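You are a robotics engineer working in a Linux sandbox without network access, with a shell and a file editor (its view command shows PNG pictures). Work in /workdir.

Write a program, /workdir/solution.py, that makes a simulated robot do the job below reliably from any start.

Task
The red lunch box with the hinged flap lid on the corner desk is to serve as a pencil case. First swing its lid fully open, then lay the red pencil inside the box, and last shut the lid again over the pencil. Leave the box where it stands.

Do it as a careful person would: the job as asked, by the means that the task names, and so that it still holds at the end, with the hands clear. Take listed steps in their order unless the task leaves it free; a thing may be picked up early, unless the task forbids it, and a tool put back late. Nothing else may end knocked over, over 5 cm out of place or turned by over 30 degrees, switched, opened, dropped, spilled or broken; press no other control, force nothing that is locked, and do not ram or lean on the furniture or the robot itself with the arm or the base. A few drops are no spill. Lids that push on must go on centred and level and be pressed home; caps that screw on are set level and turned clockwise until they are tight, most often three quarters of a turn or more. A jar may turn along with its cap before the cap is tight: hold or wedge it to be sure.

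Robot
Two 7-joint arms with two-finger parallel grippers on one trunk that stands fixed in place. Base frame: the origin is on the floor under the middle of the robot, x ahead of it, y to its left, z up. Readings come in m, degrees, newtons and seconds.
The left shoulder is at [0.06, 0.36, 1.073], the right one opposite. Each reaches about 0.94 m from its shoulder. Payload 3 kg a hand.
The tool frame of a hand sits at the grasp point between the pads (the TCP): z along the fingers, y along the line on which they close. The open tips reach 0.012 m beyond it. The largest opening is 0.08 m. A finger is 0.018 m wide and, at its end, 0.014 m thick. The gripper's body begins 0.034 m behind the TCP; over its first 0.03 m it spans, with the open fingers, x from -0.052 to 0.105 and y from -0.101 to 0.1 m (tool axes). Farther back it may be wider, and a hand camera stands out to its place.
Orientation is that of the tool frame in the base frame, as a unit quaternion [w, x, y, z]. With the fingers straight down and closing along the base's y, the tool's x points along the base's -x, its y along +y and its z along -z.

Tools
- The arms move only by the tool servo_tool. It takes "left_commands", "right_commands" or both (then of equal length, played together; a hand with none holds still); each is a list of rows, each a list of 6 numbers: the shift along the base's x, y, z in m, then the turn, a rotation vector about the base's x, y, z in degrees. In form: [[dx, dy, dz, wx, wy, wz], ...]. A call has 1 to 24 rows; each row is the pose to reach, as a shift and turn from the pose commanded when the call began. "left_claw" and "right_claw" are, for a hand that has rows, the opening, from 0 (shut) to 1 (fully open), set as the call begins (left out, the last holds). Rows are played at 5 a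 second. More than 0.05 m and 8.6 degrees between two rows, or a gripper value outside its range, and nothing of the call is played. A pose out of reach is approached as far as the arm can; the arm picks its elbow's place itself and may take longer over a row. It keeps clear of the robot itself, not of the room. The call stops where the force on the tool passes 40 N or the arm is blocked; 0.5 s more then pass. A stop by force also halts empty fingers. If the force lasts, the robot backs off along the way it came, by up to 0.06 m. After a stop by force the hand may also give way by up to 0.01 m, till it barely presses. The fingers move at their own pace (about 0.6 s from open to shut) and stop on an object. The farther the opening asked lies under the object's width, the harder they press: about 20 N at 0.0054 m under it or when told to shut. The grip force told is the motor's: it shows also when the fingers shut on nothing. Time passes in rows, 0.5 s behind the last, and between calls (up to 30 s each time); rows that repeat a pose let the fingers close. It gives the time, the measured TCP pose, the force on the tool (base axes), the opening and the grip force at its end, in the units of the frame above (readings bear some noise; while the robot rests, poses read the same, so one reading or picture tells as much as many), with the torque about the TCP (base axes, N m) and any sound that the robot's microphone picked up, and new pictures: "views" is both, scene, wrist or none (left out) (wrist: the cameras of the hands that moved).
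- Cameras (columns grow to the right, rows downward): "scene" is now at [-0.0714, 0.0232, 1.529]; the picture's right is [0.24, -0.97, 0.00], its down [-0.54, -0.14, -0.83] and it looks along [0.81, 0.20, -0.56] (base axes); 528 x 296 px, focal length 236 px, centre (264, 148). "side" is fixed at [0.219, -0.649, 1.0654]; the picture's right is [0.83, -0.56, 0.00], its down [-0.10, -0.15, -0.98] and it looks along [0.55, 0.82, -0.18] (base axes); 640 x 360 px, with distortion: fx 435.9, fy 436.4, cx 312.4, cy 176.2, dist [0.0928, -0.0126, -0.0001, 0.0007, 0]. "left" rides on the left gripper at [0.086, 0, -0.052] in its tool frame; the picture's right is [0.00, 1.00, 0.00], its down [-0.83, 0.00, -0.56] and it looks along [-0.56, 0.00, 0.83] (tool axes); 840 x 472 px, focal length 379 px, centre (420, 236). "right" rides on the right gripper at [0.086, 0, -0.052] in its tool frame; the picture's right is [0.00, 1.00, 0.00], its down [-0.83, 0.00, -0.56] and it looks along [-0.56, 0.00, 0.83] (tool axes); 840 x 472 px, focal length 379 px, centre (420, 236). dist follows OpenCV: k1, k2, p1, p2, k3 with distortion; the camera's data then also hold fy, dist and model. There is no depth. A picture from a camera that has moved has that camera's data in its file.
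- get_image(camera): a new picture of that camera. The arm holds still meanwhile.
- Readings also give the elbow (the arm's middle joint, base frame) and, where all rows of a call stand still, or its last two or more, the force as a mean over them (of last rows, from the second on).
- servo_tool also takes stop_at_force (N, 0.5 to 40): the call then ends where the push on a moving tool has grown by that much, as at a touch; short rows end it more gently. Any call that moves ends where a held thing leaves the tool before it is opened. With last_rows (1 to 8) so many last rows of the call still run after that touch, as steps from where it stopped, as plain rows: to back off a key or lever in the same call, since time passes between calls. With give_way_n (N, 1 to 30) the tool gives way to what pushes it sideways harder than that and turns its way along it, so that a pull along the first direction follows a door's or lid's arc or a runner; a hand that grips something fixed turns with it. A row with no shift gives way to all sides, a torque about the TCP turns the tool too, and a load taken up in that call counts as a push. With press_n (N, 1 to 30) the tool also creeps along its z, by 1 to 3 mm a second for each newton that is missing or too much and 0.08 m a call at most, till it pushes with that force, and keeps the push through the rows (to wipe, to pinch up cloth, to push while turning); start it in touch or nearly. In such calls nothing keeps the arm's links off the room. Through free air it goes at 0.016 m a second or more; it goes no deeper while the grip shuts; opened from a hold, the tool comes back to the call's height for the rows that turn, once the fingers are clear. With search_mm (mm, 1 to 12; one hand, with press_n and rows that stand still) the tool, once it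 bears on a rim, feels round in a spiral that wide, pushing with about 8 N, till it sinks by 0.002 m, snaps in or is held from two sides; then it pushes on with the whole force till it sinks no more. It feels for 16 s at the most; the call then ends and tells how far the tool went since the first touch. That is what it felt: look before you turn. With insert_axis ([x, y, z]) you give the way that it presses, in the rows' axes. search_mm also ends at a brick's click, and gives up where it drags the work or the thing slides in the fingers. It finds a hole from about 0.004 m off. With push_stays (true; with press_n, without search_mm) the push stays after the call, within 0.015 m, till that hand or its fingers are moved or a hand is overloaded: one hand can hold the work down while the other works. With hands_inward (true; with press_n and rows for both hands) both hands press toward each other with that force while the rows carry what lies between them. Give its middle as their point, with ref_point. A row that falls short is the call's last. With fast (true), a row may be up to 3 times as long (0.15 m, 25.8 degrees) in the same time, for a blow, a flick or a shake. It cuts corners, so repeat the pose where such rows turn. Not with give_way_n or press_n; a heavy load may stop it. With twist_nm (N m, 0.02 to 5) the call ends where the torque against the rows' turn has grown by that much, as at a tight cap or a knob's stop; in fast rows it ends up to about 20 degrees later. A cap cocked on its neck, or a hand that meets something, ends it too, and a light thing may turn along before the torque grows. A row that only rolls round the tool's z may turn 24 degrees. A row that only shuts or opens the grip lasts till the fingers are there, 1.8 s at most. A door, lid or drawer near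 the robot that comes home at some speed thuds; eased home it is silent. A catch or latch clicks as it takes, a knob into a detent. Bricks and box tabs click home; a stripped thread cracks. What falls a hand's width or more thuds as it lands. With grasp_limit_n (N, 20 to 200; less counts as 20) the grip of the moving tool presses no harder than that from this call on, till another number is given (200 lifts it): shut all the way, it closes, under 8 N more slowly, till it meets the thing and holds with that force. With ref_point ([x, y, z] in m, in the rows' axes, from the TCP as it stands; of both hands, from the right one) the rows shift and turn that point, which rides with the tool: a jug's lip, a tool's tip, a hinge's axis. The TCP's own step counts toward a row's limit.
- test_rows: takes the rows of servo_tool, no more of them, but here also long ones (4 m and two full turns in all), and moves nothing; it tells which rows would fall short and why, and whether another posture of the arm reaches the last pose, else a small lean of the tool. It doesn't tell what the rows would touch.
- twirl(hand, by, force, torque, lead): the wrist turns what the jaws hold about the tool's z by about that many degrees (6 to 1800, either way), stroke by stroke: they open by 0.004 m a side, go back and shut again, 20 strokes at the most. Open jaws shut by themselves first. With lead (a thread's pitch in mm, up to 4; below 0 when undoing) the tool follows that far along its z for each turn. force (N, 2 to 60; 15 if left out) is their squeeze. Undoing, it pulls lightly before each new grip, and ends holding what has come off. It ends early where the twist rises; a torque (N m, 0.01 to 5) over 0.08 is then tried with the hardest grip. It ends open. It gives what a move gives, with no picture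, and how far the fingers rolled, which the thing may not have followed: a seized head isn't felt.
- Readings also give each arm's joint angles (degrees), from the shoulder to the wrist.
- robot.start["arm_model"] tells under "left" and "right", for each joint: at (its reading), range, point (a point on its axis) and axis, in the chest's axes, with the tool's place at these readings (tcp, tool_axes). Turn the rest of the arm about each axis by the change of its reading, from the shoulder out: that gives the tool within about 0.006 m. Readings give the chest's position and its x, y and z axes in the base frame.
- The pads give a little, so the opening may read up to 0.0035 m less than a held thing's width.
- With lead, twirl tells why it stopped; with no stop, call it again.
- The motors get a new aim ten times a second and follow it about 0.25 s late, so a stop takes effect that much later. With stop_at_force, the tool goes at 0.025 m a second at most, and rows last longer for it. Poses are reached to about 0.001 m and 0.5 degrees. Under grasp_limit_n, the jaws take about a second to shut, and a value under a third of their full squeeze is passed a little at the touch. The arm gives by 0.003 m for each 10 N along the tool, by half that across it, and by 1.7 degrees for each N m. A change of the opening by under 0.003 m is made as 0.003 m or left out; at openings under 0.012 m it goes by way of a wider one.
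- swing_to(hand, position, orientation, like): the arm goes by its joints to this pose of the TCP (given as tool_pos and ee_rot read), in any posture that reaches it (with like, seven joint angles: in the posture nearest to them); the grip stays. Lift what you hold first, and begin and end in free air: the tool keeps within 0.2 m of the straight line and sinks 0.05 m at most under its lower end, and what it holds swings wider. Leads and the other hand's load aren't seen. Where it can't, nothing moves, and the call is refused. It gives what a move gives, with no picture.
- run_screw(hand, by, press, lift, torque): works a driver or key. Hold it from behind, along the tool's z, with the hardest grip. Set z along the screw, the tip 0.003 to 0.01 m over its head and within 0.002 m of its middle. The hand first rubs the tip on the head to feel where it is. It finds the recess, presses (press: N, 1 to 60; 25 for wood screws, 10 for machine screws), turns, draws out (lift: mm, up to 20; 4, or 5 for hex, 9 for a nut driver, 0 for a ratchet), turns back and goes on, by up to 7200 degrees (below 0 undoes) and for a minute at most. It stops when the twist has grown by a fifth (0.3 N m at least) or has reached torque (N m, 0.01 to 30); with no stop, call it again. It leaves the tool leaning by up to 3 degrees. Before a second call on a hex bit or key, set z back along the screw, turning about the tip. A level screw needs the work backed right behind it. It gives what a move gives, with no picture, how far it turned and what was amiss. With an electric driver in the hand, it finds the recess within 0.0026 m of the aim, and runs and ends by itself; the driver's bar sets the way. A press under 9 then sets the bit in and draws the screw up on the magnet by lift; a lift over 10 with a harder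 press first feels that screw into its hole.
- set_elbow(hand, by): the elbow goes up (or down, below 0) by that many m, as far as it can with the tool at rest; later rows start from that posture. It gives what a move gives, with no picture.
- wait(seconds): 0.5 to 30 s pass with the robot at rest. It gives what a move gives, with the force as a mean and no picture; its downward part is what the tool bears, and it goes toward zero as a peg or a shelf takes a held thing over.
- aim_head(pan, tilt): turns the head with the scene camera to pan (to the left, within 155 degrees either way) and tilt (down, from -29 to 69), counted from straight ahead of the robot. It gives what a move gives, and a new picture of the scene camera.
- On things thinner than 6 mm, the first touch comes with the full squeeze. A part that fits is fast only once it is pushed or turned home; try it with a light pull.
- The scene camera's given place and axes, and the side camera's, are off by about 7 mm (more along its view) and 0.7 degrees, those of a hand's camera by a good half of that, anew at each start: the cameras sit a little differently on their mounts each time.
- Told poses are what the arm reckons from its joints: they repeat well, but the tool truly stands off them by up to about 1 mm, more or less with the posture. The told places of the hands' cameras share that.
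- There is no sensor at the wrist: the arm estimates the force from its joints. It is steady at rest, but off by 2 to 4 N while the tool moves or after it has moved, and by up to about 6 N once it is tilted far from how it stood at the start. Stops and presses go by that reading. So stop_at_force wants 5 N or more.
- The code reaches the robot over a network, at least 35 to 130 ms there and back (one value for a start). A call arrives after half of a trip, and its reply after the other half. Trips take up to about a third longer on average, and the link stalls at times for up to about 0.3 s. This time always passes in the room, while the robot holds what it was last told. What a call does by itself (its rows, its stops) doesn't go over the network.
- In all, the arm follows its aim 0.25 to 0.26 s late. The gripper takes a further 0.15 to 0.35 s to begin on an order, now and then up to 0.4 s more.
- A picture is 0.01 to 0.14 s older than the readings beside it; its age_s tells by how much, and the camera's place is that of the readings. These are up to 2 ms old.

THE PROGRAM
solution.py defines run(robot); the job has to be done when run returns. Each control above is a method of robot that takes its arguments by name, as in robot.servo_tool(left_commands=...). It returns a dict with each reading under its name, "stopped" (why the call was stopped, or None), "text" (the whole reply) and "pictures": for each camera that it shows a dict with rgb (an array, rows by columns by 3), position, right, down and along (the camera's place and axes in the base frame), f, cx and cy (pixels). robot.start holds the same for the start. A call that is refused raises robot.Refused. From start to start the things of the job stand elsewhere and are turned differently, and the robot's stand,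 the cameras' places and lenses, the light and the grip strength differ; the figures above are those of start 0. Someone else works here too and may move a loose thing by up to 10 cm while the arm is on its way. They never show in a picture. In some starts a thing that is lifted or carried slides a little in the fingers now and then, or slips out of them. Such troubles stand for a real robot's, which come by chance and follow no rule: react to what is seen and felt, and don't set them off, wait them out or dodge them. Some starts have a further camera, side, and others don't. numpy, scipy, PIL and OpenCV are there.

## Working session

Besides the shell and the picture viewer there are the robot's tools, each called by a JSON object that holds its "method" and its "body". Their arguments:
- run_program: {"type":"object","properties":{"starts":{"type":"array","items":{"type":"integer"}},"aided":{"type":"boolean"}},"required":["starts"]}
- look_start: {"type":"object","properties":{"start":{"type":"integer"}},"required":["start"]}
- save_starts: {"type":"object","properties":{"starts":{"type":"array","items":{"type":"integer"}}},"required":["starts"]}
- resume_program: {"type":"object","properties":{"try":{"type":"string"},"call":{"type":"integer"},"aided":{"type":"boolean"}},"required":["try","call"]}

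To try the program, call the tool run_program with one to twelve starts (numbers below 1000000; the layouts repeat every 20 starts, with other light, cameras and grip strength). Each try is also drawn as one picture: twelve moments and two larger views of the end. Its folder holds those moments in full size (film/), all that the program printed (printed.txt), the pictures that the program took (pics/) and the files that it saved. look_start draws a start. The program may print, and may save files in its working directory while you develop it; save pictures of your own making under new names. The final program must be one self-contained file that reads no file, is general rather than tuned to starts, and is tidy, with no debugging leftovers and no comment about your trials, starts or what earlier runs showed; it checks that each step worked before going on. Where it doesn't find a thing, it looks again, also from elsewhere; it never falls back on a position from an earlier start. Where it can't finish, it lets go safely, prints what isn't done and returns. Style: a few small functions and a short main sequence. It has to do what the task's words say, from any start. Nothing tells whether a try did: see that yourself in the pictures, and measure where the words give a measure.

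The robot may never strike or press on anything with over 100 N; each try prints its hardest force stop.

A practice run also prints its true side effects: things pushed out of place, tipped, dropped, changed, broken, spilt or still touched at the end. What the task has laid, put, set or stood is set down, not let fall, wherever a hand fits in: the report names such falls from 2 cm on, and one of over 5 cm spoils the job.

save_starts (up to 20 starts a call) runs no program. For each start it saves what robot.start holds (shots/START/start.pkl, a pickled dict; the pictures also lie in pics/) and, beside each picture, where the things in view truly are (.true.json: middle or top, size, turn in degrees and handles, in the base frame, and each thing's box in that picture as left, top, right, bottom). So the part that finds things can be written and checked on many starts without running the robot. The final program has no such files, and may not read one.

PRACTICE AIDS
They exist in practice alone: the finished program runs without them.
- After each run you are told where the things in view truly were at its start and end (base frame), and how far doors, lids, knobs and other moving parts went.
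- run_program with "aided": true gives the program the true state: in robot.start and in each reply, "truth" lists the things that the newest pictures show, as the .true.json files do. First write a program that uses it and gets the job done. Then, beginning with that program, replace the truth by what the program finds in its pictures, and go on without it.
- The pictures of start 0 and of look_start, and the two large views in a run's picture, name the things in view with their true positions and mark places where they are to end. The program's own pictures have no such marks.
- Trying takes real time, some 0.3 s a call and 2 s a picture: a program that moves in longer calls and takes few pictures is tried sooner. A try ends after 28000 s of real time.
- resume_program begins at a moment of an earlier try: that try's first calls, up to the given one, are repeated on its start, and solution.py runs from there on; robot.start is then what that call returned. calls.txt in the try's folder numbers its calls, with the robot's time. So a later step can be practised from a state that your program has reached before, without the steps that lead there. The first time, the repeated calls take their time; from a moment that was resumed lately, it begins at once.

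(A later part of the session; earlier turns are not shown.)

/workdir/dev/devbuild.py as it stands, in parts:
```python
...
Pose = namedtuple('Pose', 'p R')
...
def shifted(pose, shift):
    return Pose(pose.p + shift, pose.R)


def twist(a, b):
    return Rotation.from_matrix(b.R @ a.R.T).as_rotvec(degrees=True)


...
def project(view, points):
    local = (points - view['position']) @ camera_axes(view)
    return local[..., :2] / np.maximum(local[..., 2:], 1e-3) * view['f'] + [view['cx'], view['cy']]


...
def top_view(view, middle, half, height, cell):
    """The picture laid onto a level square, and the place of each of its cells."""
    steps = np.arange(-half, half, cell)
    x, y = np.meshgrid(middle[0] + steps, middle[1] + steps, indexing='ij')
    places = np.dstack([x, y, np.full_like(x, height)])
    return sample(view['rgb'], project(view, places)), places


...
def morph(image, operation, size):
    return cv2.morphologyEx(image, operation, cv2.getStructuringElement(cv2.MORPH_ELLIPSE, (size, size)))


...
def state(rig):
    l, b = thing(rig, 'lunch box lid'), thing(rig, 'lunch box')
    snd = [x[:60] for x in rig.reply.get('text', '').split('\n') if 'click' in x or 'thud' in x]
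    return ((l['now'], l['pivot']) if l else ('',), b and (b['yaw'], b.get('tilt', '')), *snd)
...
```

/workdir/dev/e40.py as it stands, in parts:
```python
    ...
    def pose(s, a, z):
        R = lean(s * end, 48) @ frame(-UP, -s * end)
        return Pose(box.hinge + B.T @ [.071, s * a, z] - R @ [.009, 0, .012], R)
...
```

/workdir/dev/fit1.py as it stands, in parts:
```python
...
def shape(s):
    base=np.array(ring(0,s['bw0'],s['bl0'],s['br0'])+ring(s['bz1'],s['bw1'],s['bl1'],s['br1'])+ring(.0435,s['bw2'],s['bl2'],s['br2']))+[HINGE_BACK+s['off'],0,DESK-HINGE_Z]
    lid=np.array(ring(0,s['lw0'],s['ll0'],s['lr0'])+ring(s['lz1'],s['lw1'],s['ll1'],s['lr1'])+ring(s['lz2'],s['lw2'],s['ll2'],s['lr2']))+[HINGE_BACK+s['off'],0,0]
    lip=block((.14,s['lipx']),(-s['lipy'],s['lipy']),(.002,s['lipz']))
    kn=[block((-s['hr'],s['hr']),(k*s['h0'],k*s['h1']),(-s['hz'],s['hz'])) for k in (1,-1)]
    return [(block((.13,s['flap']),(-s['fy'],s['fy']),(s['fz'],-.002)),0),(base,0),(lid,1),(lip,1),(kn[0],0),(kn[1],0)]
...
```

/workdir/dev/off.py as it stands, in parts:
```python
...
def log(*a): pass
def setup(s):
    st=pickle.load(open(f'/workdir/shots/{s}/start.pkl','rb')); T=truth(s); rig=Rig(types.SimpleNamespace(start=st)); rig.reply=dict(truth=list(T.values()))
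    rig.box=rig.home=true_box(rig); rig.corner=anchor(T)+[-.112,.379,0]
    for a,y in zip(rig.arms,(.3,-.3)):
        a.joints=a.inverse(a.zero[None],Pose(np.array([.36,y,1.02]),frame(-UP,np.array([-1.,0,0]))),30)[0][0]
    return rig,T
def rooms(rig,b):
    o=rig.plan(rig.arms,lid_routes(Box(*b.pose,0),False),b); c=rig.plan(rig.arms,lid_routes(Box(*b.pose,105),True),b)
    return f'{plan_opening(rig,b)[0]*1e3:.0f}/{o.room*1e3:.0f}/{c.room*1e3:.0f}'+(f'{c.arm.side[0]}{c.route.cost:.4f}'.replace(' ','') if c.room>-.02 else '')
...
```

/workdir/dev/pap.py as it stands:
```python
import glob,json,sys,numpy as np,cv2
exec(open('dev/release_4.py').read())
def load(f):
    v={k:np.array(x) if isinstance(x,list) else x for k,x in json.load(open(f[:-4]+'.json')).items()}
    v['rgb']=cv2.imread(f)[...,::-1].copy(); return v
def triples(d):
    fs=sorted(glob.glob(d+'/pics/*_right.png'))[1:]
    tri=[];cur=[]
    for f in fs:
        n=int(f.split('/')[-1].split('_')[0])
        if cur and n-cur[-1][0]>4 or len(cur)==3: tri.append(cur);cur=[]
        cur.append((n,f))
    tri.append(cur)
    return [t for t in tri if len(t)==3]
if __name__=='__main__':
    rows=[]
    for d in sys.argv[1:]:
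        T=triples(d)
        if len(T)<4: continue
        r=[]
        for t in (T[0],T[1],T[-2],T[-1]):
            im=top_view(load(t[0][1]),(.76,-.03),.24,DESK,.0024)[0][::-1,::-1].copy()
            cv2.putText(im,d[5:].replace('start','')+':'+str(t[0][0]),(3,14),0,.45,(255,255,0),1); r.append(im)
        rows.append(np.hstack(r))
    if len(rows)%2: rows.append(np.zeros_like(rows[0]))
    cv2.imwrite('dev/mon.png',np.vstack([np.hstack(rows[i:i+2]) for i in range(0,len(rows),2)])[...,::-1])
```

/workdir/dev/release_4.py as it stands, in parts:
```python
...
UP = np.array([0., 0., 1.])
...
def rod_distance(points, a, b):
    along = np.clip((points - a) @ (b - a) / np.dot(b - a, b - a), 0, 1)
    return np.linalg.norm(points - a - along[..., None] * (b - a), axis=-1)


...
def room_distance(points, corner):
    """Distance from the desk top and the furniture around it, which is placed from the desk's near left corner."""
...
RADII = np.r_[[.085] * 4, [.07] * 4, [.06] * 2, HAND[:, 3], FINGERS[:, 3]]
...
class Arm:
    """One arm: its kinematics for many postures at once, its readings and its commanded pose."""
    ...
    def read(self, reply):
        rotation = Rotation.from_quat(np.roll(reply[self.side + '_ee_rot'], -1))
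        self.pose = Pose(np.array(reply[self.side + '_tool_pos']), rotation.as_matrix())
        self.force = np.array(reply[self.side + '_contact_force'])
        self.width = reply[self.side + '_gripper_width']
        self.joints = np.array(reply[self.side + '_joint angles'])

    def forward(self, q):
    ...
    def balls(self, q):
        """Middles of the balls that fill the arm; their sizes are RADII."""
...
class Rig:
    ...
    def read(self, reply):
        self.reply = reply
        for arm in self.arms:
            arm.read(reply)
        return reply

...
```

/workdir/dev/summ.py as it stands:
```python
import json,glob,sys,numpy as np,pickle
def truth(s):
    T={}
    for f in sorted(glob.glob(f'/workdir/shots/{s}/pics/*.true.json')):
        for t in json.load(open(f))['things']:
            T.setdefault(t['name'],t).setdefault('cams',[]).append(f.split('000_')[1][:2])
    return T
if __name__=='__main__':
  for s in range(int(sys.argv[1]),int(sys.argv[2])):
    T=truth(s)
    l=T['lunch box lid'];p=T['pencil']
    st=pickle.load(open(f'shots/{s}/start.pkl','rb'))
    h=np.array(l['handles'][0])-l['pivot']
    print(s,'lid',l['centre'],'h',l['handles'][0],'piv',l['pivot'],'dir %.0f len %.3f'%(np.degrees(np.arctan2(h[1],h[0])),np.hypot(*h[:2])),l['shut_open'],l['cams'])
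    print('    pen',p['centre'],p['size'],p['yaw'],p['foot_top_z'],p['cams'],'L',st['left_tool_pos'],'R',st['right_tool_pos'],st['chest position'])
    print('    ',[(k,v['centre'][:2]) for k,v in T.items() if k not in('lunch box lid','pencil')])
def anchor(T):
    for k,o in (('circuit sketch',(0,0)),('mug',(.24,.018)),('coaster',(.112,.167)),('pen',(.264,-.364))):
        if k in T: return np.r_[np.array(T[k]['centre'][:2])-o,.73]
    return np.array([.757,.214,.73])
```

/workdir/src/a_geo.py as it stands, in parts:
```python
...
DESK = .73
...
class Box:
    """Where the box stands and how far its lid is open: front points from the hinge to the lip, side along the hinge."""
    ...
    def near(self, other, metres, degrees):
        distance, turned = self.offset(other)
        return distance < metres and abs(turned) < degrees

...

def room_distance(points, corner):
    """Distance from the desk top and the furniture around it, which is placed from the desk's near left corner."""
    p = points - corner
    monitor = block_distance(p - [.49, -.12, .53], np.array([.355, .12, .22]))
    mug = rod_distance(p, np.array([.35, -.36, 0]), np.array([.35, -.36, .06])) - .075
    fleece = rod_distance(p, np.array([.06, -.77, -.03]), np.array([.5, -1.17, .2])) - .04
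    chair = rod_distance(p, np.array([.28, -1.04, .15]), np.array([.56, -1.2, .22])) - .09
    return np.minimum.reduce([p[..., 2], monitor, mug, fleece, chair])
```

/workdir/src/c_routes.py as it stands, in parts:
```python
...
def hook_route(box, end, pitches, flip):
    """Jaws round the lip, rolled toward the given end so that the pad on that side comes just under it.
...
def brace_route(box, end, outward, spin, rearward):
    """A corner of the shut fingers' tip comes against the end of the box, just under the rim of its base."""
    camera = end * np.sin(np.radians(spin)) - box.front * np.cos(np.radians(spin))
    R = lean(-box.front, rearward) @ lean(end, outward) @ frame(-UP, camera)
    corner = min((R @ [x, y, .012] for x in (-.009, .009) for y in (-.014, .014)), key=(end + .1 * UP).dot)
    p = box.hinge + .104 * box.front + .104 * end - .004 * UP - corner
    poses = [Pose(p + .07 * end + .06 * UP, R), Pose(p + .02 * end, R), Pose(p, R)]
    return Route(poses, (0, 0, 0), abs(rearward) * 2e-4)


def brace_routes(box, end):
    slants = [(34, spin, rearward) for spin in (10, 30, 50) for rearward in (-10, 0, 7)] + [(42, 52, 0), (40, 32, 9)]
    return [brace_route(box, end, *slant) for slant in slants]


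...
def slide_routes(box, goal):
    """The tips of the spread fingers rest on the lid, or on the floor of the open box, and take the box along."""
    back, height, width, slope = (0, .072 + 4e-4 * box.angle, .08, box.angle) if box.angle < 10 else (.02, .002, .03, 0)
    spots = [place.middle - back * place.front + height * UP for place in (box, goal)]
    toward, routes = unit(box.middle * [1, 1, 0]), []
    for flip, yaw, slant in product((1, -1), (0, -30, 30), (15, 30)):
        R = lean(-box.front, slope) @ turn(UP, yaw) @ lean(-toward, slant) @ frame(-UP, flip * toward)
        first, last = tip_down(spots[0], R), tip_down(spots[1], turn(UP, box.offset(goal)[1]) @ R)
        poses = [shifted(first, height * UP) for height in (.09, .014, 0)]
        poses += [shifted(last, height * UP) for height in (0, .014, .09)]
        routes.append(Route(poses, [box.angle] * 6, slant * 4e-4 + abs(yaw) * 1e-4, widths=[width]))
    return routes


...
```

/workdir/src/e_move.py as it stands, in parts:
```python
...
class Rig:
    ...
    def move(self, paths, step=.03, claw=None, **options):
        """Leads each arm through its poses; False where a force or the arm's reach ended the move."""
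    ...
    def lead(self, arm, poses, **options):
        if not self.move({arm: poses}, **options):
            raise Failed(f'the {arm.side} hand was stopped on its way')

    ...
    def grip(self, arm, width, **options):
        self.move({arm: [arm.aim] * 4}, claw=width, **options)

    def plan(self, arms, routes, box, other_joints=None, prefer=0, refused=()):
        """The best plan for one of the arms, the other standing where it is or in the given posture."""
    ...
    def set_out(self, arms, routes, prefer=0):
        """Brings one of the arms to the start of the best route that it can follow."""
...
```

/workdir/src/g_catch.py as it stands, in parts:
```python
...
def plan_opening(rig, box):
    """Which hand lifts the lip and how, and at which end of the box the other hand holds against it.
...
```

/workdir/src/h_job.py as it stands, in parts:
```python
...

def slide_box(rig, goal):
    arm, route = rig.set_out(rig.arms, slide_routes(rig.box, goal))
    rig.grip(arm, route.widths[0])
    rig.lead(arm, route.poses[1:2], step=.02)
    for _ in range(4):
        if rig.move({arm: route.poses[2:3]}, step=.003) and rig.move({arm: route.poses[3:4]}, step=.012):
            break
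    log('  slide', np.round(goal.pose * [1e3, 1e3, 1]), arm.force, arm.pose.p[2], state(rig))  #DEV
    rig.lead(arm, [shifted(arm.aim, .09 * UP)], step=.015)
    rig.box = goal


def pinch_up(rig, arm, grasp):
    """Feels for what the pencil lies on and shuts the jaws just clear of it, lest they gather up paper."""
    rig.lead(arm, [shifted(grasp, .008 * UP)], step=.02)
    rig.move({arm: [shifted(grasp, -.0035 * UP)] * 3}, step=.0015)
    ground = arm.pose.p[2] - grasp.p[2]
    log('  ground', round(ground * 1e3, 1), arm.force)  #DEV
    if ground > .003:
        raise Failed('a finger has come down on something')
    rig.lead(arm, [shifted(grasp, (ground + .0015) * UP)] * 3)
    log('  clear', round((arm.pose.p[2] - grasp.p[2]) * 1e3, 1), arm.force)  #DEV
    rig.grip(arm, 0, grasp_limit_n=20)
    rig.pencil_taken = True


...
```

```bash
cd /workdir; grep -n -i 'stop\|refus\|block' runs/128_start66006/calls.txt | head; ls runs/128_start66006/film; awk '$2>255 && $2<330' runs/128_start66006/calls.txt | tr '\n' ';'; cat > dev/e71.py <<'E'
import pickle
exec(open('dev/release_4.py').read())
np.set_printoptions(suppress=True,linewidth=200,precision=2)
s=pickle.load(open('shots/6/start.pkl','rb'))
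L,R=Arm(s,'left'),Arm(s,'right')
q0=np.array([-73.9,59.3,65.3,132.1,-38.4,30.5,-147.7]); ql=np.array([6.6,52.4,50.8,92.,-53.1,67.8,68.2])
other=L.balls(ql[None])[0]
for q1 in ([-37,-79,59,158,57,91,-18],[-34,-56,44,162,38,70,-20]):
    q=np.linspace(q0,q1,11); pts,ax,t=R.forward(q); b=R.balls(q)
    for i in range(11):
        ap=(np.linalg.norm(b[i][:,None]-other,axis=2)-RADII[:,None]-RADII).min()
        pil=(rod_distance(b[i,2:],R.points[0]-.4*UP,R.points[0])-RADII[2:])
        print('elbow',pts[i,3],'wrist',pts[i,5],'tcp',t.p[i],'z',t.R[i][:,2],'apart %.2f room %.2f'%(ap,(room_distance(b[i],np.array([.507,.49,.73]))-RADII).min()))
    print()
print(R.points[0],R.points[1],R.low,R.high)
E
python3 dev/e71.py
```

```text
00_0s.png
01_24s.png
02_67s.png
03_93s.png
04_130s.png
05_161s.png
06_231s.png
07_288s.png
08_357s.png
09_447s.png
10_639s.png
11_742s.png
149 255.7 s swing_to;150 255.8 s test_rows;151 255.8 s get_image;152 258.9 s swing_to;153 258.9 s test_rows;154 269.4 s swing_to;155 269.5 s test_rows;156 269.6 s get_image;157 271.2 s servo_tool;158 272.5 s servo_tool;159 273.9 s servo_tool;160 275.7 s servo_tool;161 280.0 s swing_to;162 280.1 s test_rows;163 281.4 s servo_tool;164 282.8 s servo_tool;165 284.6 s servo_tool;166 285.8 s servo_tool;167 287.5 s servo_tool;168 289.7 s servo_tool;169 291.7 s servo_tool;170 293.3 s servo_tool;171 294.4 s servo_tool;172 295.6 s servo_tool;173 296.8 s servo_tool;174 297.7 s servo_tool;175 298.7 s servo_tool;176 299.7 s servo_tool;177 300.6 s servo_tool;178 303.2 s servo_tool;179 304.6 s servo_tool;180 306.6 s servo_tool;181 308.3 s servo_tool;182 310.1 s servo_tool;183 311.9 s swing_to;184 313.3 s servo_tool;185 316.0 s servo_tool;186 317.4 s servo_tool;187 320.0 s servo_tool;188 324.2 s swing_to;189 324.2 s test_rows;elbow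 [ 0.21 -0.62  1.2 ] wrist [ 0.48 -0.44  0.98] tcp [ 0.58 -0.3   0.83] z [ 0.05  0.56 -0.83] apart 0.06 room 0.04
elbow [ 0.22 -0.57  1.27] wrist [ 0.48 -0.42  1.02] tcp [ 0.55 -0.31  0.84] z [-0.09  0.42 -0.9 ] apart 0.06 room 0.06
elbow [ 0.21 -0.51  1.32] wrist [ 0.47 -0.4   1.06] tcp [ 0.52 -0.32  0.85] z [-0.2   0.27 -0.94] apart 0.06 room 0.09
elbow [ 0.19 -0.44  1.36] wrist [ 0.46 -0.37  1.09] tcp [ 0.49 -0.32  0.87] z [-0.28  0.14 -0.95] apart 0.06 room 0.11
elbow [ 0.15 -0.37  1.39] wrist [ 0.44 -0.34  1.12] tcp [ 0.46 -0.32  0.9 ] z [-0.33  0.03 -0.94] apart 0.05 room 0.14
elbow [ 0.11 -0.31  1.39] wrist [ 0.42 -0.31  1.15] tcp [ 0.43 -0.32  0.93] z [-0.35 -0.04 -0.94] apart 0.05 room 0.17
elbow [ 0.06 -0.24  1.38] wrist [ 0.39 -0.28  1.17] tcp [ 0.41 -0.31  0.95] z [-0.34 -0.08 -0.94] apart 0.05 room 0.19
elbow [ 0.01 -0.19  1.35] wrist [ 0.36 -0.25  1.19] tcp [ 0.38 -0.29  0.97] z [-0.3  -0.1  -0.95] apart 0.06 room 0.22
elbow [-0.05 -0.15  1.3 ] wrist [ 0.33 -0.22  1.21] tcp [ 0.36 -0.26  0.99] z [-0.23 -0.09 -0.97] apart 0.07 room 0.25
elbow [-0.1  -0.13  1.24] wrist [ 0.29 -0.2   1.22] tcp [ 0.35 -0.24  1.  ] z [-0.13 -0.06 -0.99] apart 0.05 room 0.26
elbow [-0.14 -0.12  1.17] wrist [ 0.25 -0.18  1.22] tcp [ 0.33 -0.2   1.02] z [-0.01 -0.   -1.  ] apart 0.05 room 0.26

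elbow [ 0.21 -0.62  1.2 ] wrist [ 0.48 -0.44  0.98] tcp [ 0.58 -0.3   0.83] z [ 0.05  0.56 -0.83] apart 0.06 room 0.04
elbow [ 0.22 -0.58  1.26] wrist [ 0.47 -0.42  1.  ] tcp [ 0.54 -0.31  0.82] z [-0.07  0.44 -0.89] apart 0.06 room 0.05
elbow [ 0.22 -0.53  1.3 ] wrist [ 0.46 -0.41  1.03] tcp [ 0.51 -0.32  0.83] z [-0.18  0.32 -0.93] apart 0.06 room 0.07
elbow [ 0.2  -0.48  1.34] wrist [ 0.45 -0.39  1.05] tcp [ 0.49 -0.33  0.84] z [-0.25  0.2  -0.95] apart 0.07 room 0.08
elbow [ 0.18 -0.42  1.37] wrist [ 0.44 -0.37  1.08] tcp [ 0.46 -0.34  0.86] z [-0.29  0.09 -0.95] apart 0.08 room 0.10
elbow [ 0.15 -0.37  1.39] wrist [ 0.42 -0.36  1.11] tcp [ 0.44 -0.35  0.88] z [-0.31  0.02 -0.95] apart 0.08 room 0.12
elbow [ 0.11 -0.31  1.39] wrist [ 0.4  -0.34  1.13] tcp [ 0.42 -0.35  0.91] z [-0.31 -0.04 -0.95] apart 0.08 room 0.15
elbow [ 0.06 -0.27  1.39] wrist [ 0.38 -0.32  1.16] tcp [ 0.4  -0.35  0.94] z [-0.27 -0.06 -0.96] apart 0.08 room 0.19
elbow [ 0.01 -0.23  1.37] wrist [ 0.35 -0.3   1.19] tcp [ 0.39 -0.34  0.97] z [-0.21 -0.06 -0.98] apart 0.10 room 0.22
elbow [-0.05 -0.2   1.34] wrist [ 0.31 -0.29  1.21] tcp [ 0.37 -0.32  0.99] z [-0.12 -0.04 -0.99] apart 0.11 room 0.25
elbow [-0.1  -0.18  1.3 ] wrist [ 0.28 -0.27  1.23] tcp [ 0.36 -0.3   1.02] z [-0.  0. -1.] apart 0.09 room 0.26

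[ 0.06 -0.36  1.07] [ 0.06 -0.36  1.07] [-164.  -99. -164.    6. -164.  -33. -209.] [164.  99. 164. 174. 164. 179. 119.]
```

View /workdir/runs/128_start66006/film.png

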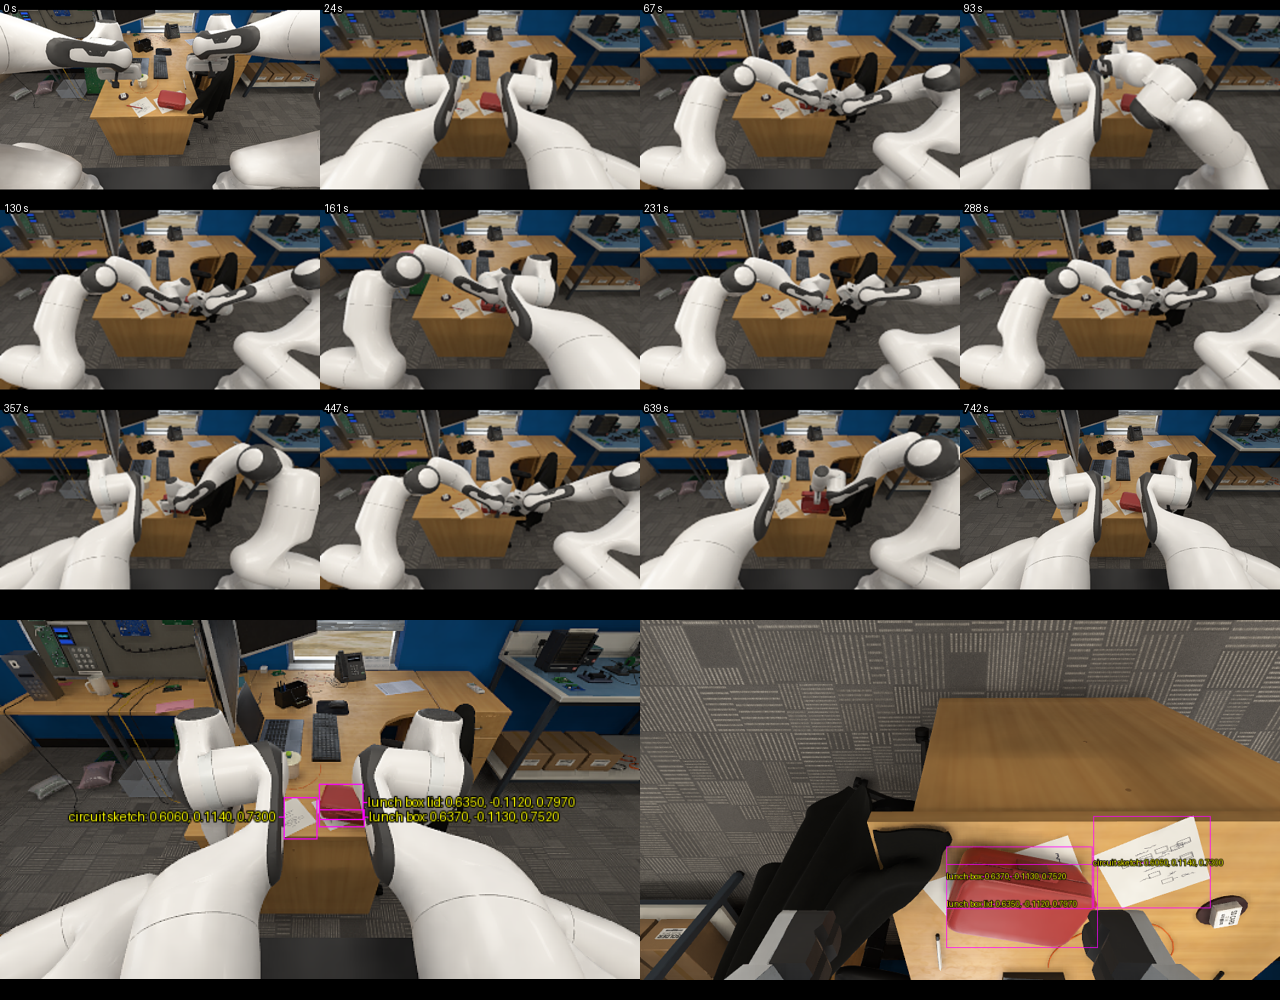

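```bash
cd /workdir; python3 - <<'E'
exec(open('dev/pap.py').read().split("if __name__")[0])
rows=[]
for d in ('runs/128_start66006','runs/124_start66006'):
    r=[]
    T=triples(d)
    for t in T[:7]+T[-1:]:
        im=top_view(load(t[1][1]),(.62,-.26),.2,DESK+.01,.002)[0][::-1,::-1].copy()
        im=(255*(im/255.)**.6).astype(np.uint8)
        cv2.putText(im,d[5:].replace('start','')+':'+str(t[0][0]),(3,14),0,.45,(255,255,0),1); r.append(im)
    rows.append(np.hstack(r))
cv2.imwrite('dev/mon.png',np.vstack(rows)[...,::-1])
E
```

```text
(no output)
```

View /workdir/dev/mon.png

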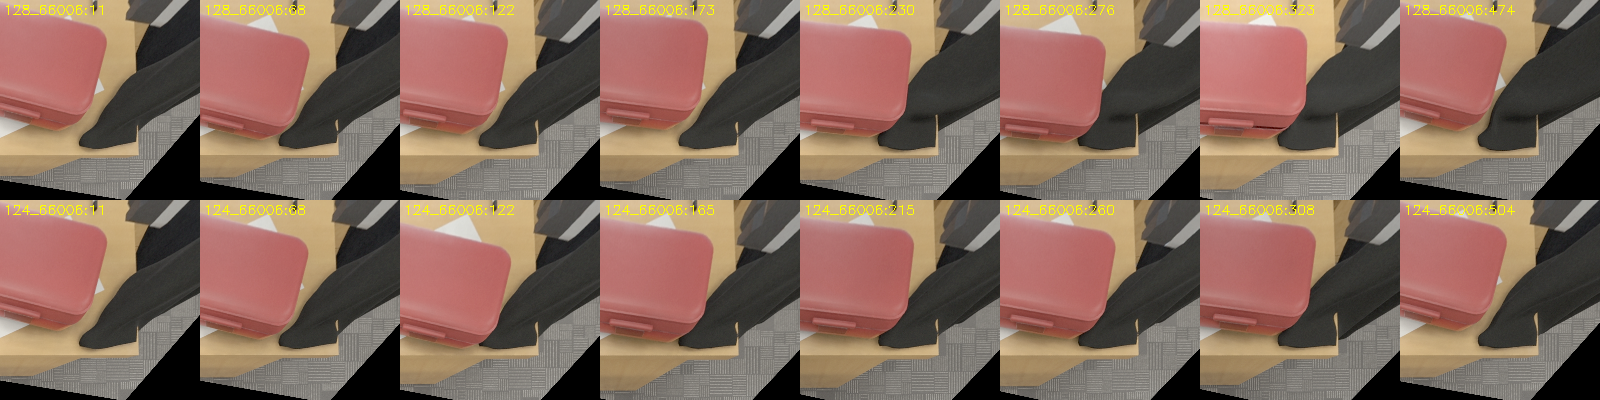

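```bash
cd /workdir; cat > dev/e72.py <<'E'
import pickle
exec(open('dev/pap.py').read().split("if __name__")[0])
np.set_printoptions(suppress=True,linewidth=200,precision=3)
s=pickle.load(open('shots/6/start.pkl','rb'))
R=Arm(s,'right'); corner=np.array([.507,.49,.73])
q0=np.array([-73.9,59.3,65.3,132.1,-38.4,30.5,-147.7])
t=R.forward(q0[None])[2]; print(t.p,t.R[0])
box=Box(.6319,-.1193,172.9)
for r in brace_routes(box,box.side):
    print(np.round(np.linalg.norm(twist(r.poses[0],Pose(t.p[0],t.R[0])))),end=' ')
# visual hull of the dark fleece from all surveys before it moved
views=[load(f) for d in ('runs/128_start66006','runs/124_start66006') for tr in triples(d)[:1] for n,f in tr]+[load('runs/124_start66006/pics/002_scene.png')]
for d in ('runs/124_start66006',):
    views+=[load(f) for tr in triples(d)[-6:-3] for n,f in tr]
xs,ys,zs=np.arange(.45,.95,.01),np.arange(-.7,-.15,.01),np.arange(.70,1.0,.005)
P=np.stack(np.meshgrid(xs,ys,zs,indexing='ij'),-1)
occ=np.ones(P.shape[:3],bool); seen=np.zeros(P.shape[:3],int)
for v in views:
    px=np.round(project(v,P)).astype(int); h,w=v['rgb'].shape[:2]
    ok=(px[...,0]>=0)&(px[...,0]<w)&(px[...,1]>=0)&(px[...,1]<h)
    g=cv2.GaussianBlur(v['rgb'],(0,0),1).astype(int)
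    wood=((g[...,0]-g[...,2]>40)&(g[...,1]>g[...,0]*.55))|((g.min(2)>55)&(g.max(2)<130)&(morph(g.min(2).astype(np.uint8),cv2.MORPH_OPEN,25)>38))
    free=wood[np.clip(px[...,1],0,h-1),np.clip(px[...,0],0,w-1)]&ok
    occ&=~free; seen+=ok
top=np.where(occ&(seen>=3),P[...,2],0).max(2)
model=np.where(room_distance(P,corner+[0,0,0])<0,P[...,2],0).max(2)
print(); print('y    ',*['%4.0f'%(y*100) for y in ys[14:50:2]])
for i in range(6,36,2):
    print('x%.2f'%xs[i],*['%4.0f'%(z*100) for z in top[i,14:50:2]],' | ',*['%2.0f'%(z*100) for z in model[i,14:50:2]])
b=R.balls(q0[None])[0]+[0,0,-.06]-.07*box.side
print(np.c_[b,RADII,room_distance(b,corner)-RADII][8:])
cv2.imwrite('dev/mon.png',np.vstack([np.hstack([cv2.resize((255*(v['rgb']/255.)**.6).astype(np.uint8),(630,354)) for v in views[i:i+2]]) for i in (0,2)])[...,::-1])
E
python3 dev/e72.py
```

```text
[[ 0.578 -0.305  0.829]] [[ 0.961 -0.271  0.053]
 [-0.253 -0.788  0.562]
 [-0.11  -0.553 -0.826]]
11.0 1.0 6.0 17.0 20.0 25.0 36.0 40.0 44.0 43.0 29.0 
y      -56  -54  -52  -50  -48  -46  -44  -42  -40  -38  -36  -34  -32  -30  -28  -26  -24  -22
x0.51    0    0    0    0    0    0    0    0    0    0    0    0    0    0    0    0    0    0  |  72 72 72 72 72 72 72 72 72 72 72 72 72 72 72 72 72 72
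x0.53    0    0    0    0    0    0    0    0    0    0    0    0   91   89   74   75  100    0  |  72 72 72 72 72 72 72 72 72 72 72 72 72 72 72 72 72 72
x0.55    0    0    0    0    0    0    0    0   95   97   97  100  100   94   96   98  100  100  |  72 72 72 72 72 72 72 72 72 72 72 72 72 73 74 73 72 72
x0.57    0    0    0    0    0    0   93   95   95   95  100  100   96   94   95   99  100  100  |  72 72 72 72 72 72 72 72 72 72 72 72 74 74 74 73 72 72
x0.59    0    0    0    0   91   93   94   94   98  100   99   95   91   92   94   99   96    0  |  72 72 72 72 72 72 72 72 72 72 72 75 76 75 74 72 72 72
x0.61    0    0   89   90   92   92   96   96   97  100  100   91   82   84   79   97    0   80  |  72 72 72 72 72 72 72 72 72 72 76 76 76 76 74 72 72 72
x0.63   88   89   87   90   91   93   96   96   99  100  100   87   84   80    0    0   76   79  |  72 72 72 72 72 72 72 72 72 77 78 78 76 75 72 72 72 72
x0.65   89    0   89   94   93   94   95   95   98  100  100   85   81    0   93    0   74   76  |  72 72 72 72 72 72 72 72 78 78 78 78 76 72 72 72 72 72
x0.67   75   87   90   93   93   94   94   94   96   98  100   82   78    0  100  100    0    0  |  72 72 72 72 72 72 72 78 80 80 79 78 74 72 72 72 72 72
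x0.69   84   91   92   92   93   93   93   93   95   97   83   78   95    0  100  100  100   78  |  72 72 72 72 72 72 80 80 80 80 79 76 72 72 72 72 72 72
x0.71   88   91   91   91   92   91   92   92   93   95   97   76    0    0  100   98  100  100  |  93 93 92 72 72 80 82 82 81 80 78 72 72 72 72 72 72 72
x0.73   90   90   90   91   91   91   91   89   83   80   96   76    0   89  100   99  100  100  |  95 95 94 93 81 82 83 82 81 79 72 72 72 72 72 72 72 72
x0.75   89   89   90   90   90   90   88   90   79   92   95    0    0   89   98   99   97  100  |  96 96 96 95 92 84 84 82 80 72 72 72 72 72 72 72 72 72
x0.77   88   88   89   89   89   87   88   90   76   91   93    0    0   89  100  100   99   99  |  97 97 96 95 93 85 84 82 72 72 72 72 72 72 72 72 72 72
x0.79   87   88   88   87   88   87   89   76   89   89   92    0    0    0   99   96   98    0  |  97 97 97 95 94 85 83 72 72 72 72 72 72 72 72 72 72 72
[[ 0.507 -0.414  0.893  0.06   0.103]
 [ 0.476 -0.325  0.951  0.06   0.161]
 [ 0.605 -0.204  0.859  0.02   0.109]
 [ 0.604 -0.217  0.879  0.025  0.122]
 [ 0.595 -0.235  0.837  0.02   0.081]
 [ 0.593 -0.249  0.857  0.025  0.088]
 [ 0.584 -0.267  0.815  0.02   0.048]
 [ 0.582 -0.28   0.835  0.025  0.057]
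 [ 0.573 -0.298  0.793  0.02   0.021]
 [ 0.572 -0.312  0.813  0.025  0.033]
 [ 0.562 -0.33   0.771  0.02   0.008]
 [ 0.561 -0.343  0.791  0.025  0.022]
 [ 0.549 -0.262  0.826  0.02   0.066]
 [ 0.675 -0.297  0.813  0.02   0.034]
 [ 0.635 -0.297  0.833  0.012  0.055]
 [ 0.598 -0.254  0.908  0.028  0.128]
 [ 0.562 -0.357  0.836  0.028  0.057]
 [ 0.579 -0.314  0.884  0.048  0.073]
 [ 0.577 -0.342  0.926  0.048  0.109]
 [ 0.574 -0.373  0.971  0.048  0.149]
 [ 0.599 -0.203  0.799  0.02   0.049]
 [ 0.586 -0.239  0.774  0.02   0.024]
 [ 0.574 -0.274  0.749  0.02  -0.014]]
```

```bash
cd /workdir; cp -r src dev/old/src_pre5; cat dev/off.py dev/mk.sh; sed -n 1,30p dev/e61.py
```

```text
import sys,pickle,time,types; sys.path.insert(0,'/workdir/dev')
from summ import truth,anchor
exec(open('/workdir/dev/devbuild.py').read()); exec(open('/workdir/dev/diag.py').read())
def log(*a): pass
def setup(s):
    st=pickle.load(open(f'/workdir/shots/{s}/start.pkl','rb')); T=truth(s); rig=Rig(types.SimpleNamespace(start=st)); rig.reply=dict(truth=list(T.values()))
    rig.box=rig.home=true_box(rig); rig.corner=anchor(T)+[-.112,.379,0]
    for a,y in zip(rig.arms,(.3,-.3)):
        a.joints=a.inverse(a.zero[None],Pose(np.array([.36,y,1.02]),frame(-UP,np.array([-1.,0,0]))),30)[0][0]
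    return rig,T
def rooms(rig,b):
    o=rig.plan(rig.arms,lid_routes(Box(*b.pose,0),False),b); c=rig.plan(rig.arms,lid_routes(Box(*b.pose,105),True),b)
    return f'{plan_opening(rig,b)[0]*1e3:.0f}/{o.room*1e3:.0f}/{c.room*1e3:.0f}'+(f'{c.arm.side[0]}{c.route.cost:.4f}'.replace(' ','') if c.room>-.02 else '')
from multiprocessing import Pool
#!/bin/bash
cd /workdir; cat src/[a-z]_*.py > dev/devbuild.py; python3 -m py_compile dev/devbuild.py
exec(open('/workdir/dev/off.py').read())
def f(s):
    rig,T=setup(s); out=[]; b=rig.box
    for P in ((2,-3),(8,-3),(8,0),(8,2),(8,4),(8,6),(8,8),(12,6)):
        best=(-1,)
        for arm,end,flip in product(rig.arms,(b.side,-b.side),(1,-1)):
            if end[0] < .6 and end[1] * np.sign(arm.points[0, 1]) < .75:
                h=rig.plan([arm],[hook_route(b,end,P,flip)],b,prefer=.05)
                if h.room>-.06:
                    br=rig.plan([rig.other(arm)],brace_routes(b,end),b,h.postures[-1]); best=max(best,(min(h.room+.005,br.room),h.room,br.room))
        out.append(f'{P}:'+','.join(f'{v*1e3:.0f}' for v in best[1:]))
    return s,out
with Pool(2) as p:
    for r in p.imap(f,(1,8,17,14,18,10)): print(*r)
```

```bash
cd /workdir; python3 - <<'E'
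s=open('src/h_job.py').read()
i=s.index('def slide_box'); j=s.index('def pinch_up')
s=s[:i]+'''def slide_box(rig, goal):
    """Feels for the box from above and takes it along, on a long way so lightly that paper under it stays behind."""
    arm, route = rig.set_out(rig.arms, slide_routes(rig.box, goal))
    rig.grip(arm, route.widths[0])
    rig.lead(arm, route.poses[1:2], step=.02)
    for _ in range(3):
        if rig.move({arm: route.poses[2:3]}, step=.003):
            break
    ease = (arm.pose.p[2] - route.poses[2].p[2] - (.0026 if rig.box.near(goal, .025, 15) else .0012)) * UP
    rig.move({arm: [shifted(pose, ease) for pose in route.poses[2:3] * 2 + route.poses[3:4]]}, step=.012)
    log('  slide', np.round(goal.pose * [1e3, 1e3, 1]), ease[2], arm.force, arm.pose.p[2], state(rig))  #DEV
    rig.lead(arm, [shifted(arm.aim, .09 * UP)], step=.015)
    rig.box = goal


'''+s[j:]
open('src/h_job.py','w').write(s)
s=open('src/c_routes.py').read()
s=s.replace("(0, .072 + 4e-4 * box.angle, .08, box.angle)","(0, .0725 + 4e-4 * box.angle, .08, box.angle)")
s=s.replace("Pose(p + .07 * end + .06 * UP, R)","Pose(p + .06 * end + .085 * UP, R)")
open('src/c_routes.py','w').write(s)
E
bash dev/mk.sh
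cat > dev/e73.py <<'E'
exec(open('/workdir/dev/off.py').read())
src=open('/workdir/src/a_geo.py').read(); src=src[src.index('def room_distance'):]
def f(s):
    rig,T=setup(s); out=[]; b=rig.box
    if s==3: b=Box(.727,-.065,59)
    for r in ('.04','.052'):
        exec(src.replace("np.array([.5, -1.17, .2])) - .04","np.array([.5, -1.17, .2])) - "+r),globals())
        sc,end,h=plan_opening(rig,b)
        br=rig.plan([rig.other(h.arm)],brace_routes(b,end),b,h.postures[-1]) if h else None
        k=[i for i,x in enumerate(brace_routes(b,end)) if np.allclose(x.poses[0].R,br.route.poses[0].R)] if h else ''
        out.append(f'{r}: {rooms(rig,b)} '+(f'{h.arm.side[0]} end {np.round(end[:2],1)} brace {br.room*1e3:.0f} {k}' if h else ''))
    return s,out
with Pool(3) as p:
    for r in p.imap(f,range(20)): print(r[0],*r[1],sep='  |  ')
E
timeout 550 python3 dev/e73.py
```

```text
0  |  .04: 10/7/10r0.0096 r end [-1.  -0.1] brace 11 [10]  |  .052: 10/-5/-2r0.0096 r end [-1.  -0.1] brace 11 [10]
1  |  .04: 5/17/17r0.0153 r end [-1.   0.1] brace 14 [10]  |  .052: 5/15/17r0.0153 r end [-1.   0.1] brace 14 [10]
2  |  .04: 13/6/15r0.0102 r end [-1.   0.3] brace 25 [2]  |  .052: 13/-4/3r0.0088 r end [-1.   0.3] brace 25 [2]
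3  |  .04: -2/14/1r-0.0145 r end [-0.9  0.5] brace -3 [9]  |  .052: -2/14/1r-0.0145 r end [-0.9  0.5] brace -3 [9]
4  |  .04: 13/17/-70 r end [-0.2  1. ] brace 25 [2]  |  .052: 13/17/-70 r end [-0.2  1. ] brace 25 [2]
5  |  .04: 13/22/19r-0.0145 l end [-1. -0.] brace 25 [2]  |  .052: 13/22/19r-0.0145 l end [-1. -0.] brace 25 [2]
6  |  .04: 13/27/27r0.0048 l end [-0.3 -1. ] brace 12 [1]  |  .052: 2/27/27r0.0048 l end [-0.3 -1. ] brace 1 [1]
7  |  .04: 13/29/25r-0.0150 l end [-1.   0.1] brace 18 [10]  |  .052: 13/25/25r-0.0150 l end [-1.   0.1] brace 18 [10]
8  |  .04: 5/23/24r0.0174 l end [-0.5 -0.8] brace 21 [1]  |  .052: 5/23/24r0.0174 l end [-0.5 -0.8] brace 15 [3]
9  |  .04: 13/27/27r0.0048 l end [-0.7 -0.7] brace 22 [2]  |  .052: 13/27/27r0.0048 l end [-0.7 -0.7] brace 17 [4]
10  |  .04: 4/14/1r-0.0145 r end [-0.7  0.7] brace 3 [9]  |  .052: 4/14/1r-0.0145 r end [-0.7  0.7] brace 3 [9]
11  |  .04: 13/4/4r-0.0110 r end [-1.  -0.1] brace 18 [10]  |  .052: 13/4/4r-0.0110 r end [-1.  -0.1] brace 18 [10]
12  |  .04: 13/18/18r-0.0110 r end [-0.9  0.4] brace 25 [2]  |  .052: 13/18/18r-0.0110 r end [-0.9  0.4] brace 25 [2]
13  |  .04: 13/5/18r0.0054 r end [-1.   0.2] brace 23 [10]  |  .052: 13/-6/6r0.0054 r end [-1.   0.2] brace 23 [10]
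14  |  .04: 2/14/26l0.0102 l end [-0.9  0.5] brace 8 [10]  |  .052: 2/14/26l0.0102 l end [-0.9  0.5] brace 8 [10]
15  |  .04: 13/-224/-224 r end [-0.3  0.9] brace 25 [2]  |  .052: 13/-224/-224 r end [-0.3  0.9] brace 25 [2]
16  |  .04: 13/23/27l0.0142 l end [-0.9 -0.4] brace 25 [2]  |  .052: 13/23/27l0.0142 l end [-0.9 -0.4] brace 25 [2]
17  |  .04: -9/12/3l0.0193 l end [-1. -0.] brace 8 [10]  |  .052: -9/12/3l0.0193 l end [-1. -0.] brace 8 [10]
18  |  .04: -8/22/16r-0.0145 r end [-0.9  0.5] brace -1 [9]  |  .052: -8/20/16r-0.0145 r end [-0.9  0.5] brace -1 [9]
19  |  .04: 13/27/27r0.0088 r end [0. 1.] brace 17 [4]  |  .052: 13/27/27r0.0088 r end [0. 1.] brace 17 [4]
```

```bash
cd /workdir; grep -h 'here' runs/118_start55015/log.txt | tr '\n' ' '; cat > dev/e74.py <<'E'
exec(open('/workdir/dev/off.py').read())
src=open('/workdir/src/a_geo.py').read(); src=src[src.index('def room_distance'):]
exec(src.replace("monitor, mug, fleece, chair]","monitor, mug, fleece, chair, np.linalg.norm(p-[.08,-.82,-.01],axis=-1)-.05]"),globals())
def f(b):
    rig,T=setup(6); out=[]; b=Box(*b)
    for arm,end in ((rig.arms[0],b.side),(rig.arms[1],-b.side)):
      for flip in (1,-1):
        h=rig.plan([arm],[hook_route(b,end,(2,-3),flip)],b,prefer=.05)
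        out.append(f'\n {arm.side} flip {flip} hook {h.room*1e3:.0f}: ')
        if h.room<-.03: continue
        for sl in product((26,30,34),(10,30,50),(-10,0,7)):
            out.append(f'{sl}:{rig.plan([rig.other(arm)],[brace_route(b,end,*sl)],b,h.postures[-1]).room*1e3:.0f}'.replace(' ',''))
    return b.pose,*out
with Pool(3) as p:
    for r in p.imap(f,((.6388,-.1121,165.5),(.6319,-.1193,172.9))): print(*r)
E
timeout 550 python3 dev/e74.py
```

```text
  here -0.695   here 0.016   here 0.022   here 0.023    refused it found no way there; nothing moved [-37.3 -79.8  58.9 157.5  57.6  91.8  71.9] [ 23.  63.  29.  54. -36.  59.  41.] [-23.  -61.6  51.2 159.7  45.   75.  -96.7] [  0.6388  -0.1121 165.5   ] 
 left flip 1 hook 14:  (26,10,-10):-11 (26,10,0):8 (26,10,7):8 (26,30,-10):8 (26,30,0):7 (26,30,7):0 (26,50,-10):-3 (26,50,0):-2 (26,50,7):1 (30,10,-10):-9 (30,10,0):1 (30,10,7):1 (30,30,-10):13 (30,30,0):4 (30,30,7):-6 (30,50,-10):3 (30,50,0):1 (30,50,7):-7 (34,10,-10):-7 (34,10,0):-6 (34,10,7):-6 (34,30,-10):12 (34,30,0):-3 (34,30,7):-13 (34,50,-10):3 (34,50,0):-7 (34,50,7):-14 
 left flip -1 hook 14:  (26,10,-10):-11 (26,10,0):8 (26,10,7):8 (26,30,-10):8 (26,30,0):7 (26,30,7):0 (26,50,-10):-3 (26,50,0):-2 (26,50,7):1 (30,10,-10):-9 (30,10,0):1 (30,10,7):1 (30,30,-10):13 (30,30,0):4 (30,30,7):-6 (30,50,-10):3 (30,50,0):1 (30,50,7):-7 (34,10,-10):-7 (34,10,0):-6 (34,10,7):-6 (34,30,-10):12 (34,30,0):-3 (34,30,7):-13 (34,50,-10):3 (34,50,0):-7 (34,50,7):-14 
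 right flip 1 hook 14:  (26,10,-10):-11 (26,10,0):-2 (26,10,7):-18 (26,30,-10):8 (26,30,0):1 (26,30,7):-16 (26,50,-10):-3 (26,50,0):-2 (26,50,7):-13 (30,10,-10):-9 (30,10,0):-6 (30,10,7):-22 (30,30,-10):3 (30,30,0):-7 (30,30,7):-21 (30,50,-10):2 (30,50,0):-2 (30,50,7):-17 (34,10,-10):-9 (34,10,0):-11 (34,10,7):-25 (34,30,-10):-11 (34,30,0):-10 (34,30,7):-24 (34,50,-10):-12 (34,50,0):-10 (34,50,7):-21 
 right flip -1 hook 14:  (26,10,-10):-11 (26,10,0):-2 (26,10,7):-18 (26,30,-10):8 (26,30,0):1 (26,30,7):-16 (26,50,-10):-3 (26,50,0):-2 (26,50,7):-13 (30,10,-10):-9 (30,10,0):-6 (30,10,7):-22 (30,30,-10):3 (30,30,0):-7 (30,30,7):-21 (30,50,-10):2 (30,50,0):-2 (30,50,7):-17 (34,10,-10):-9 (34,10,0):-11 (34,10,7):-25 (34,30,-10):-11 (34,30,0):-10 (34,30,7):-24 (34,50,-10):-12 (34,50,0):-10 (34,50,7):-21
[  0.6319  -0.1193 172.9   ] 
 left flip 1 hook 14:  (26,10,-10):-11 (26,10,0):2 (26,10,7):2 (26,30,-10):8 (26,30,0):6 (26,30,7):-3 (26,50,-10):-3 (26,50,0):-2 (26,50,7):-10 (30,10,-10):-9 (30,10,0):-6 (30,10,7):-6 (30,30,-10):4 (30,30,0):-1 (30,30,7):-10 (30,50,-10):1 (30,50,0):-10 (30,50,7):-17 (34,10,-10):-15 (34,10,0):-14 (34,10,7):-13 (34,30,-10):-3 (34,30,0):-8 (34,30,7):-17 (34,50,-10):-7 (34,50,0):-17 (34,50,7):-23 
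 left flip -1 hook 14:  (26,10,-10):-11 (26,10,0):2 (26,10,7):2 (26,30,-10):8 (26,30,0):6 (26,30,7):-3 (26,50,-10):-3 (26,50,0):-2 (26,50,7):-10 (30,10,-10):-9 (30,10,0):-6 (30,10,7):-6 (30,30,-10):4 (30,30,0):-1 (30,30,7):-10 (30,50,-10):1 (30,50,0):-10 (30,50,7):-17 (34,10,-10):-15 (34,10,0):-14 (34,10,7):-13 (34,30,-10):-3 (34,30,0):-8 (34,30,7):-17 (34,50,-10):-7 (34,50,0):-17 (34,50,7):-23 
 right flip 1 hook 14:  (26,10,-10):-11 (26,10,0):8 (26,10,7):9 (26,30,-10):8 (26,30,0):7 (26,30,7):9 (26,50,-10):-3 (26,50,0):-2 (26,50,7):1 (30,10,-10):-9 (30,10,0):9 (30,10,7):7 (30,30,-10):13 (30,30,0):12 (30,30,7):5 (30,50,-10):3 (30,50,0):3 (30,50,7):5 (34,10,-10):-6 (34,10,0):3 (34,10,7):2 (34,30,-10):4 (34,30,0):1 (34,30,7):4 (34,50,-10):7 (34,50,0):1 (34,50,7):4 
 right flip -1 hook 14:  (26,10,-10):-11 (26,10,0):8 (26,10,7):9 (26,30,-10):8 (26,30,0):7 (26,30,7):9 (26,50,-10):-3 (26,50,0):-2 (26,50,7):1 (30,10,-10):-9 (30,10,0):9 (30,10,7):7 (30,30,-10):13 (30,30,0):12 (30,30,7):5 (30,50,-10):3 (30,50,0):3 (30,50,7):5 (34,10,-10):-6 (34,10,0):3 (34,10,7):2 (34,30,-10):4 (34,30,0):1 (34,30,7):4 (34,50,-10):7 (34,50,0):1 (34,50,7):4
```

```bash
cd /workdir; python3 - <<'E'
s=open('src/a_geo.py').read()
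s=s.replace("""    chair = rod""","""    cuff = np.linalg.norm(p - [.08, -.82, -.01], axis=-1) - .05
    chair = rod""").replace("mug, fleece, chair]","mug, fleece, cuff, chair]")
open('src/a_geo.py','w').write(s)
s=open('src/c_routes.py').read()
s=s.replace("""    slants = [(34, spin, rearward) for spin in (10, 30, 50) for rearward in (-10, 0, 7)] + [(42, 52, 0), (40, 32, 9)]
""","""    slants = [*product([34], (10, 30, 50), (-10, 0, 7)), (42, 52, 0), (40, 32, 9), (30, 30, 0), (30, 30, -10)]
""")
open('src/c_routes.py','w').write(s)
E
bash dev/mk.sh; grep 'survey\|here\|room\|slide' runs/118_start55015/log.txt | cut -c1-120 | head -8
cat > dev/e75.py <<'E'
exec(open('/workdir/dev/off.py').read())
def f(s):
    rig,T=setup(s); b=rig.box
    if s==3: b=Box(.727,-.065,59)
    sc,end,h=plan_opening(rig,b)
    br=rig.plan([rig.other(h.arm)],brace_routes(b,end),b,h.postures[-1])
    k=[i for i,x in enumerate(brace_routes(b,end)) if np.allclose(x.poses[0].R,br.route.poses[0].R)]
    return s,np.round(b.pose,3),f'{rooms(rig,b)} {h.arm.side[0]} end {np.round(end[:2],1)} brace {br.room*1e3:.0f} {k}'
with Pool(3) as p:
    for r in p.imap(f,range(20)): print(*r)
E
timeout 550 python3 dev/e75.py
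```

```text
  survey [0.81 0.88] [ 705.5 -142.6  379.    -0.2] [-0.8 -0.8 -0.2 -0.2]
  here -0.695
  room 0.013 [ 0.02 20.  ]
  slide [ 687. -149.  399.] [1.4 1.  4.6] 0.8187 ((-0.0, [0.632, -0.19, 0.775]), (127.0, 0))
  survey [0.9] [ 687.7 -147.8  397.    -0.2] [-1.1  0.  -0.1 -0.2]
  here 0.016
  survey [0.93] [ 683.4 -150.3  397.7    2.3] [-0.2 -0.7  0.  -0.3]
  here 0.022
0 [  0.753  -0.148 -86.968] 10/7/10r0.0096 r end [-1.  -0.1] brace 11 [10]
1 [  0.865  -0.103 -95.651] 5/17/17r0.0153 r end [-1.   0.1] brace 14 [10]
2 [   0.754   -0.108 -105.606] 13/6/15r0.0102 r end [-1.   0.3] brace 25 [2]
3 [ 0.727 -0.065 59.   ] -2/14/1r-0.0145 r end [-0.9  0.5] brace -3 [9]
4 [   0.789   -0.192 -166.653] 13/17/-70 r end [-0.2  1. ] brace 25 [2]
5 [ 0.658  0.055 90.286] 13/22/19r-0.0145 l end [-1. -0.] brace 25 [2]
6 [  0.638  -0.112 165.514] 13/27/27r0.0048 l end [-0.3 -1. ] brace 13 [12]
7 [ 0.715 -0.088 83.33 ] 13/29/25r-0.0150 l end [-1.   0.1] brace 18 [10]
8 [  0.806  -0.137 147.12 ] 5/23/24r0.0174 l end [-0.5 -0.8] brace 21 [1]
9 [  0.699  -0.045 136.177] 13/27/27r0.0048 l end [-0.7 -0.7] brace 15 [4]
10 [ 0.763 -0.199 44.797] 4/14/1r-0.0145 r end [-0.7  0.7] brace 3 [9]
11 [  0.677  -0.12  -83.638] 13/4/4r-0.0110 r end [-1.  -0.1] brace 18 [10]
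12 [   0.554   -0.214 -114.86 ] 13/6/6r-0.0110 r end [-0.9  0.4] brace 25 [2]
13 [   0.771   -0.159 -100.428] 13/5/18r0.0054 r end [-1.   0.2] brace 23 [10]
14 [ 0.715 -0.046 60.507] 2/14/26l0.0102 l end [-0.9  0.5] brace 8 [10]
15 [ 0.706 -0.142 19.27 ] 13/-224/-224 r end [-0.3  0.9] brace 25 [2]
16 [  0.717   0.037 115.423] 13/23/27l0.0142 l end [-0.9 -0.4] brace 25 [2]
17 [ 0.838 -0.02  91.174] -9/12/3l0.0193 l end [-1. -0.] brace 8 [10]
18 [ 0.753 -0.213 62.782] -8/22/16r-0.0145 r end [-0.9  0.5] brace -1 [9]
19 [  0.698  -0.105 178.626] 13/27/27r0.0088 r end [0. 1.] brace 17 [4]
```

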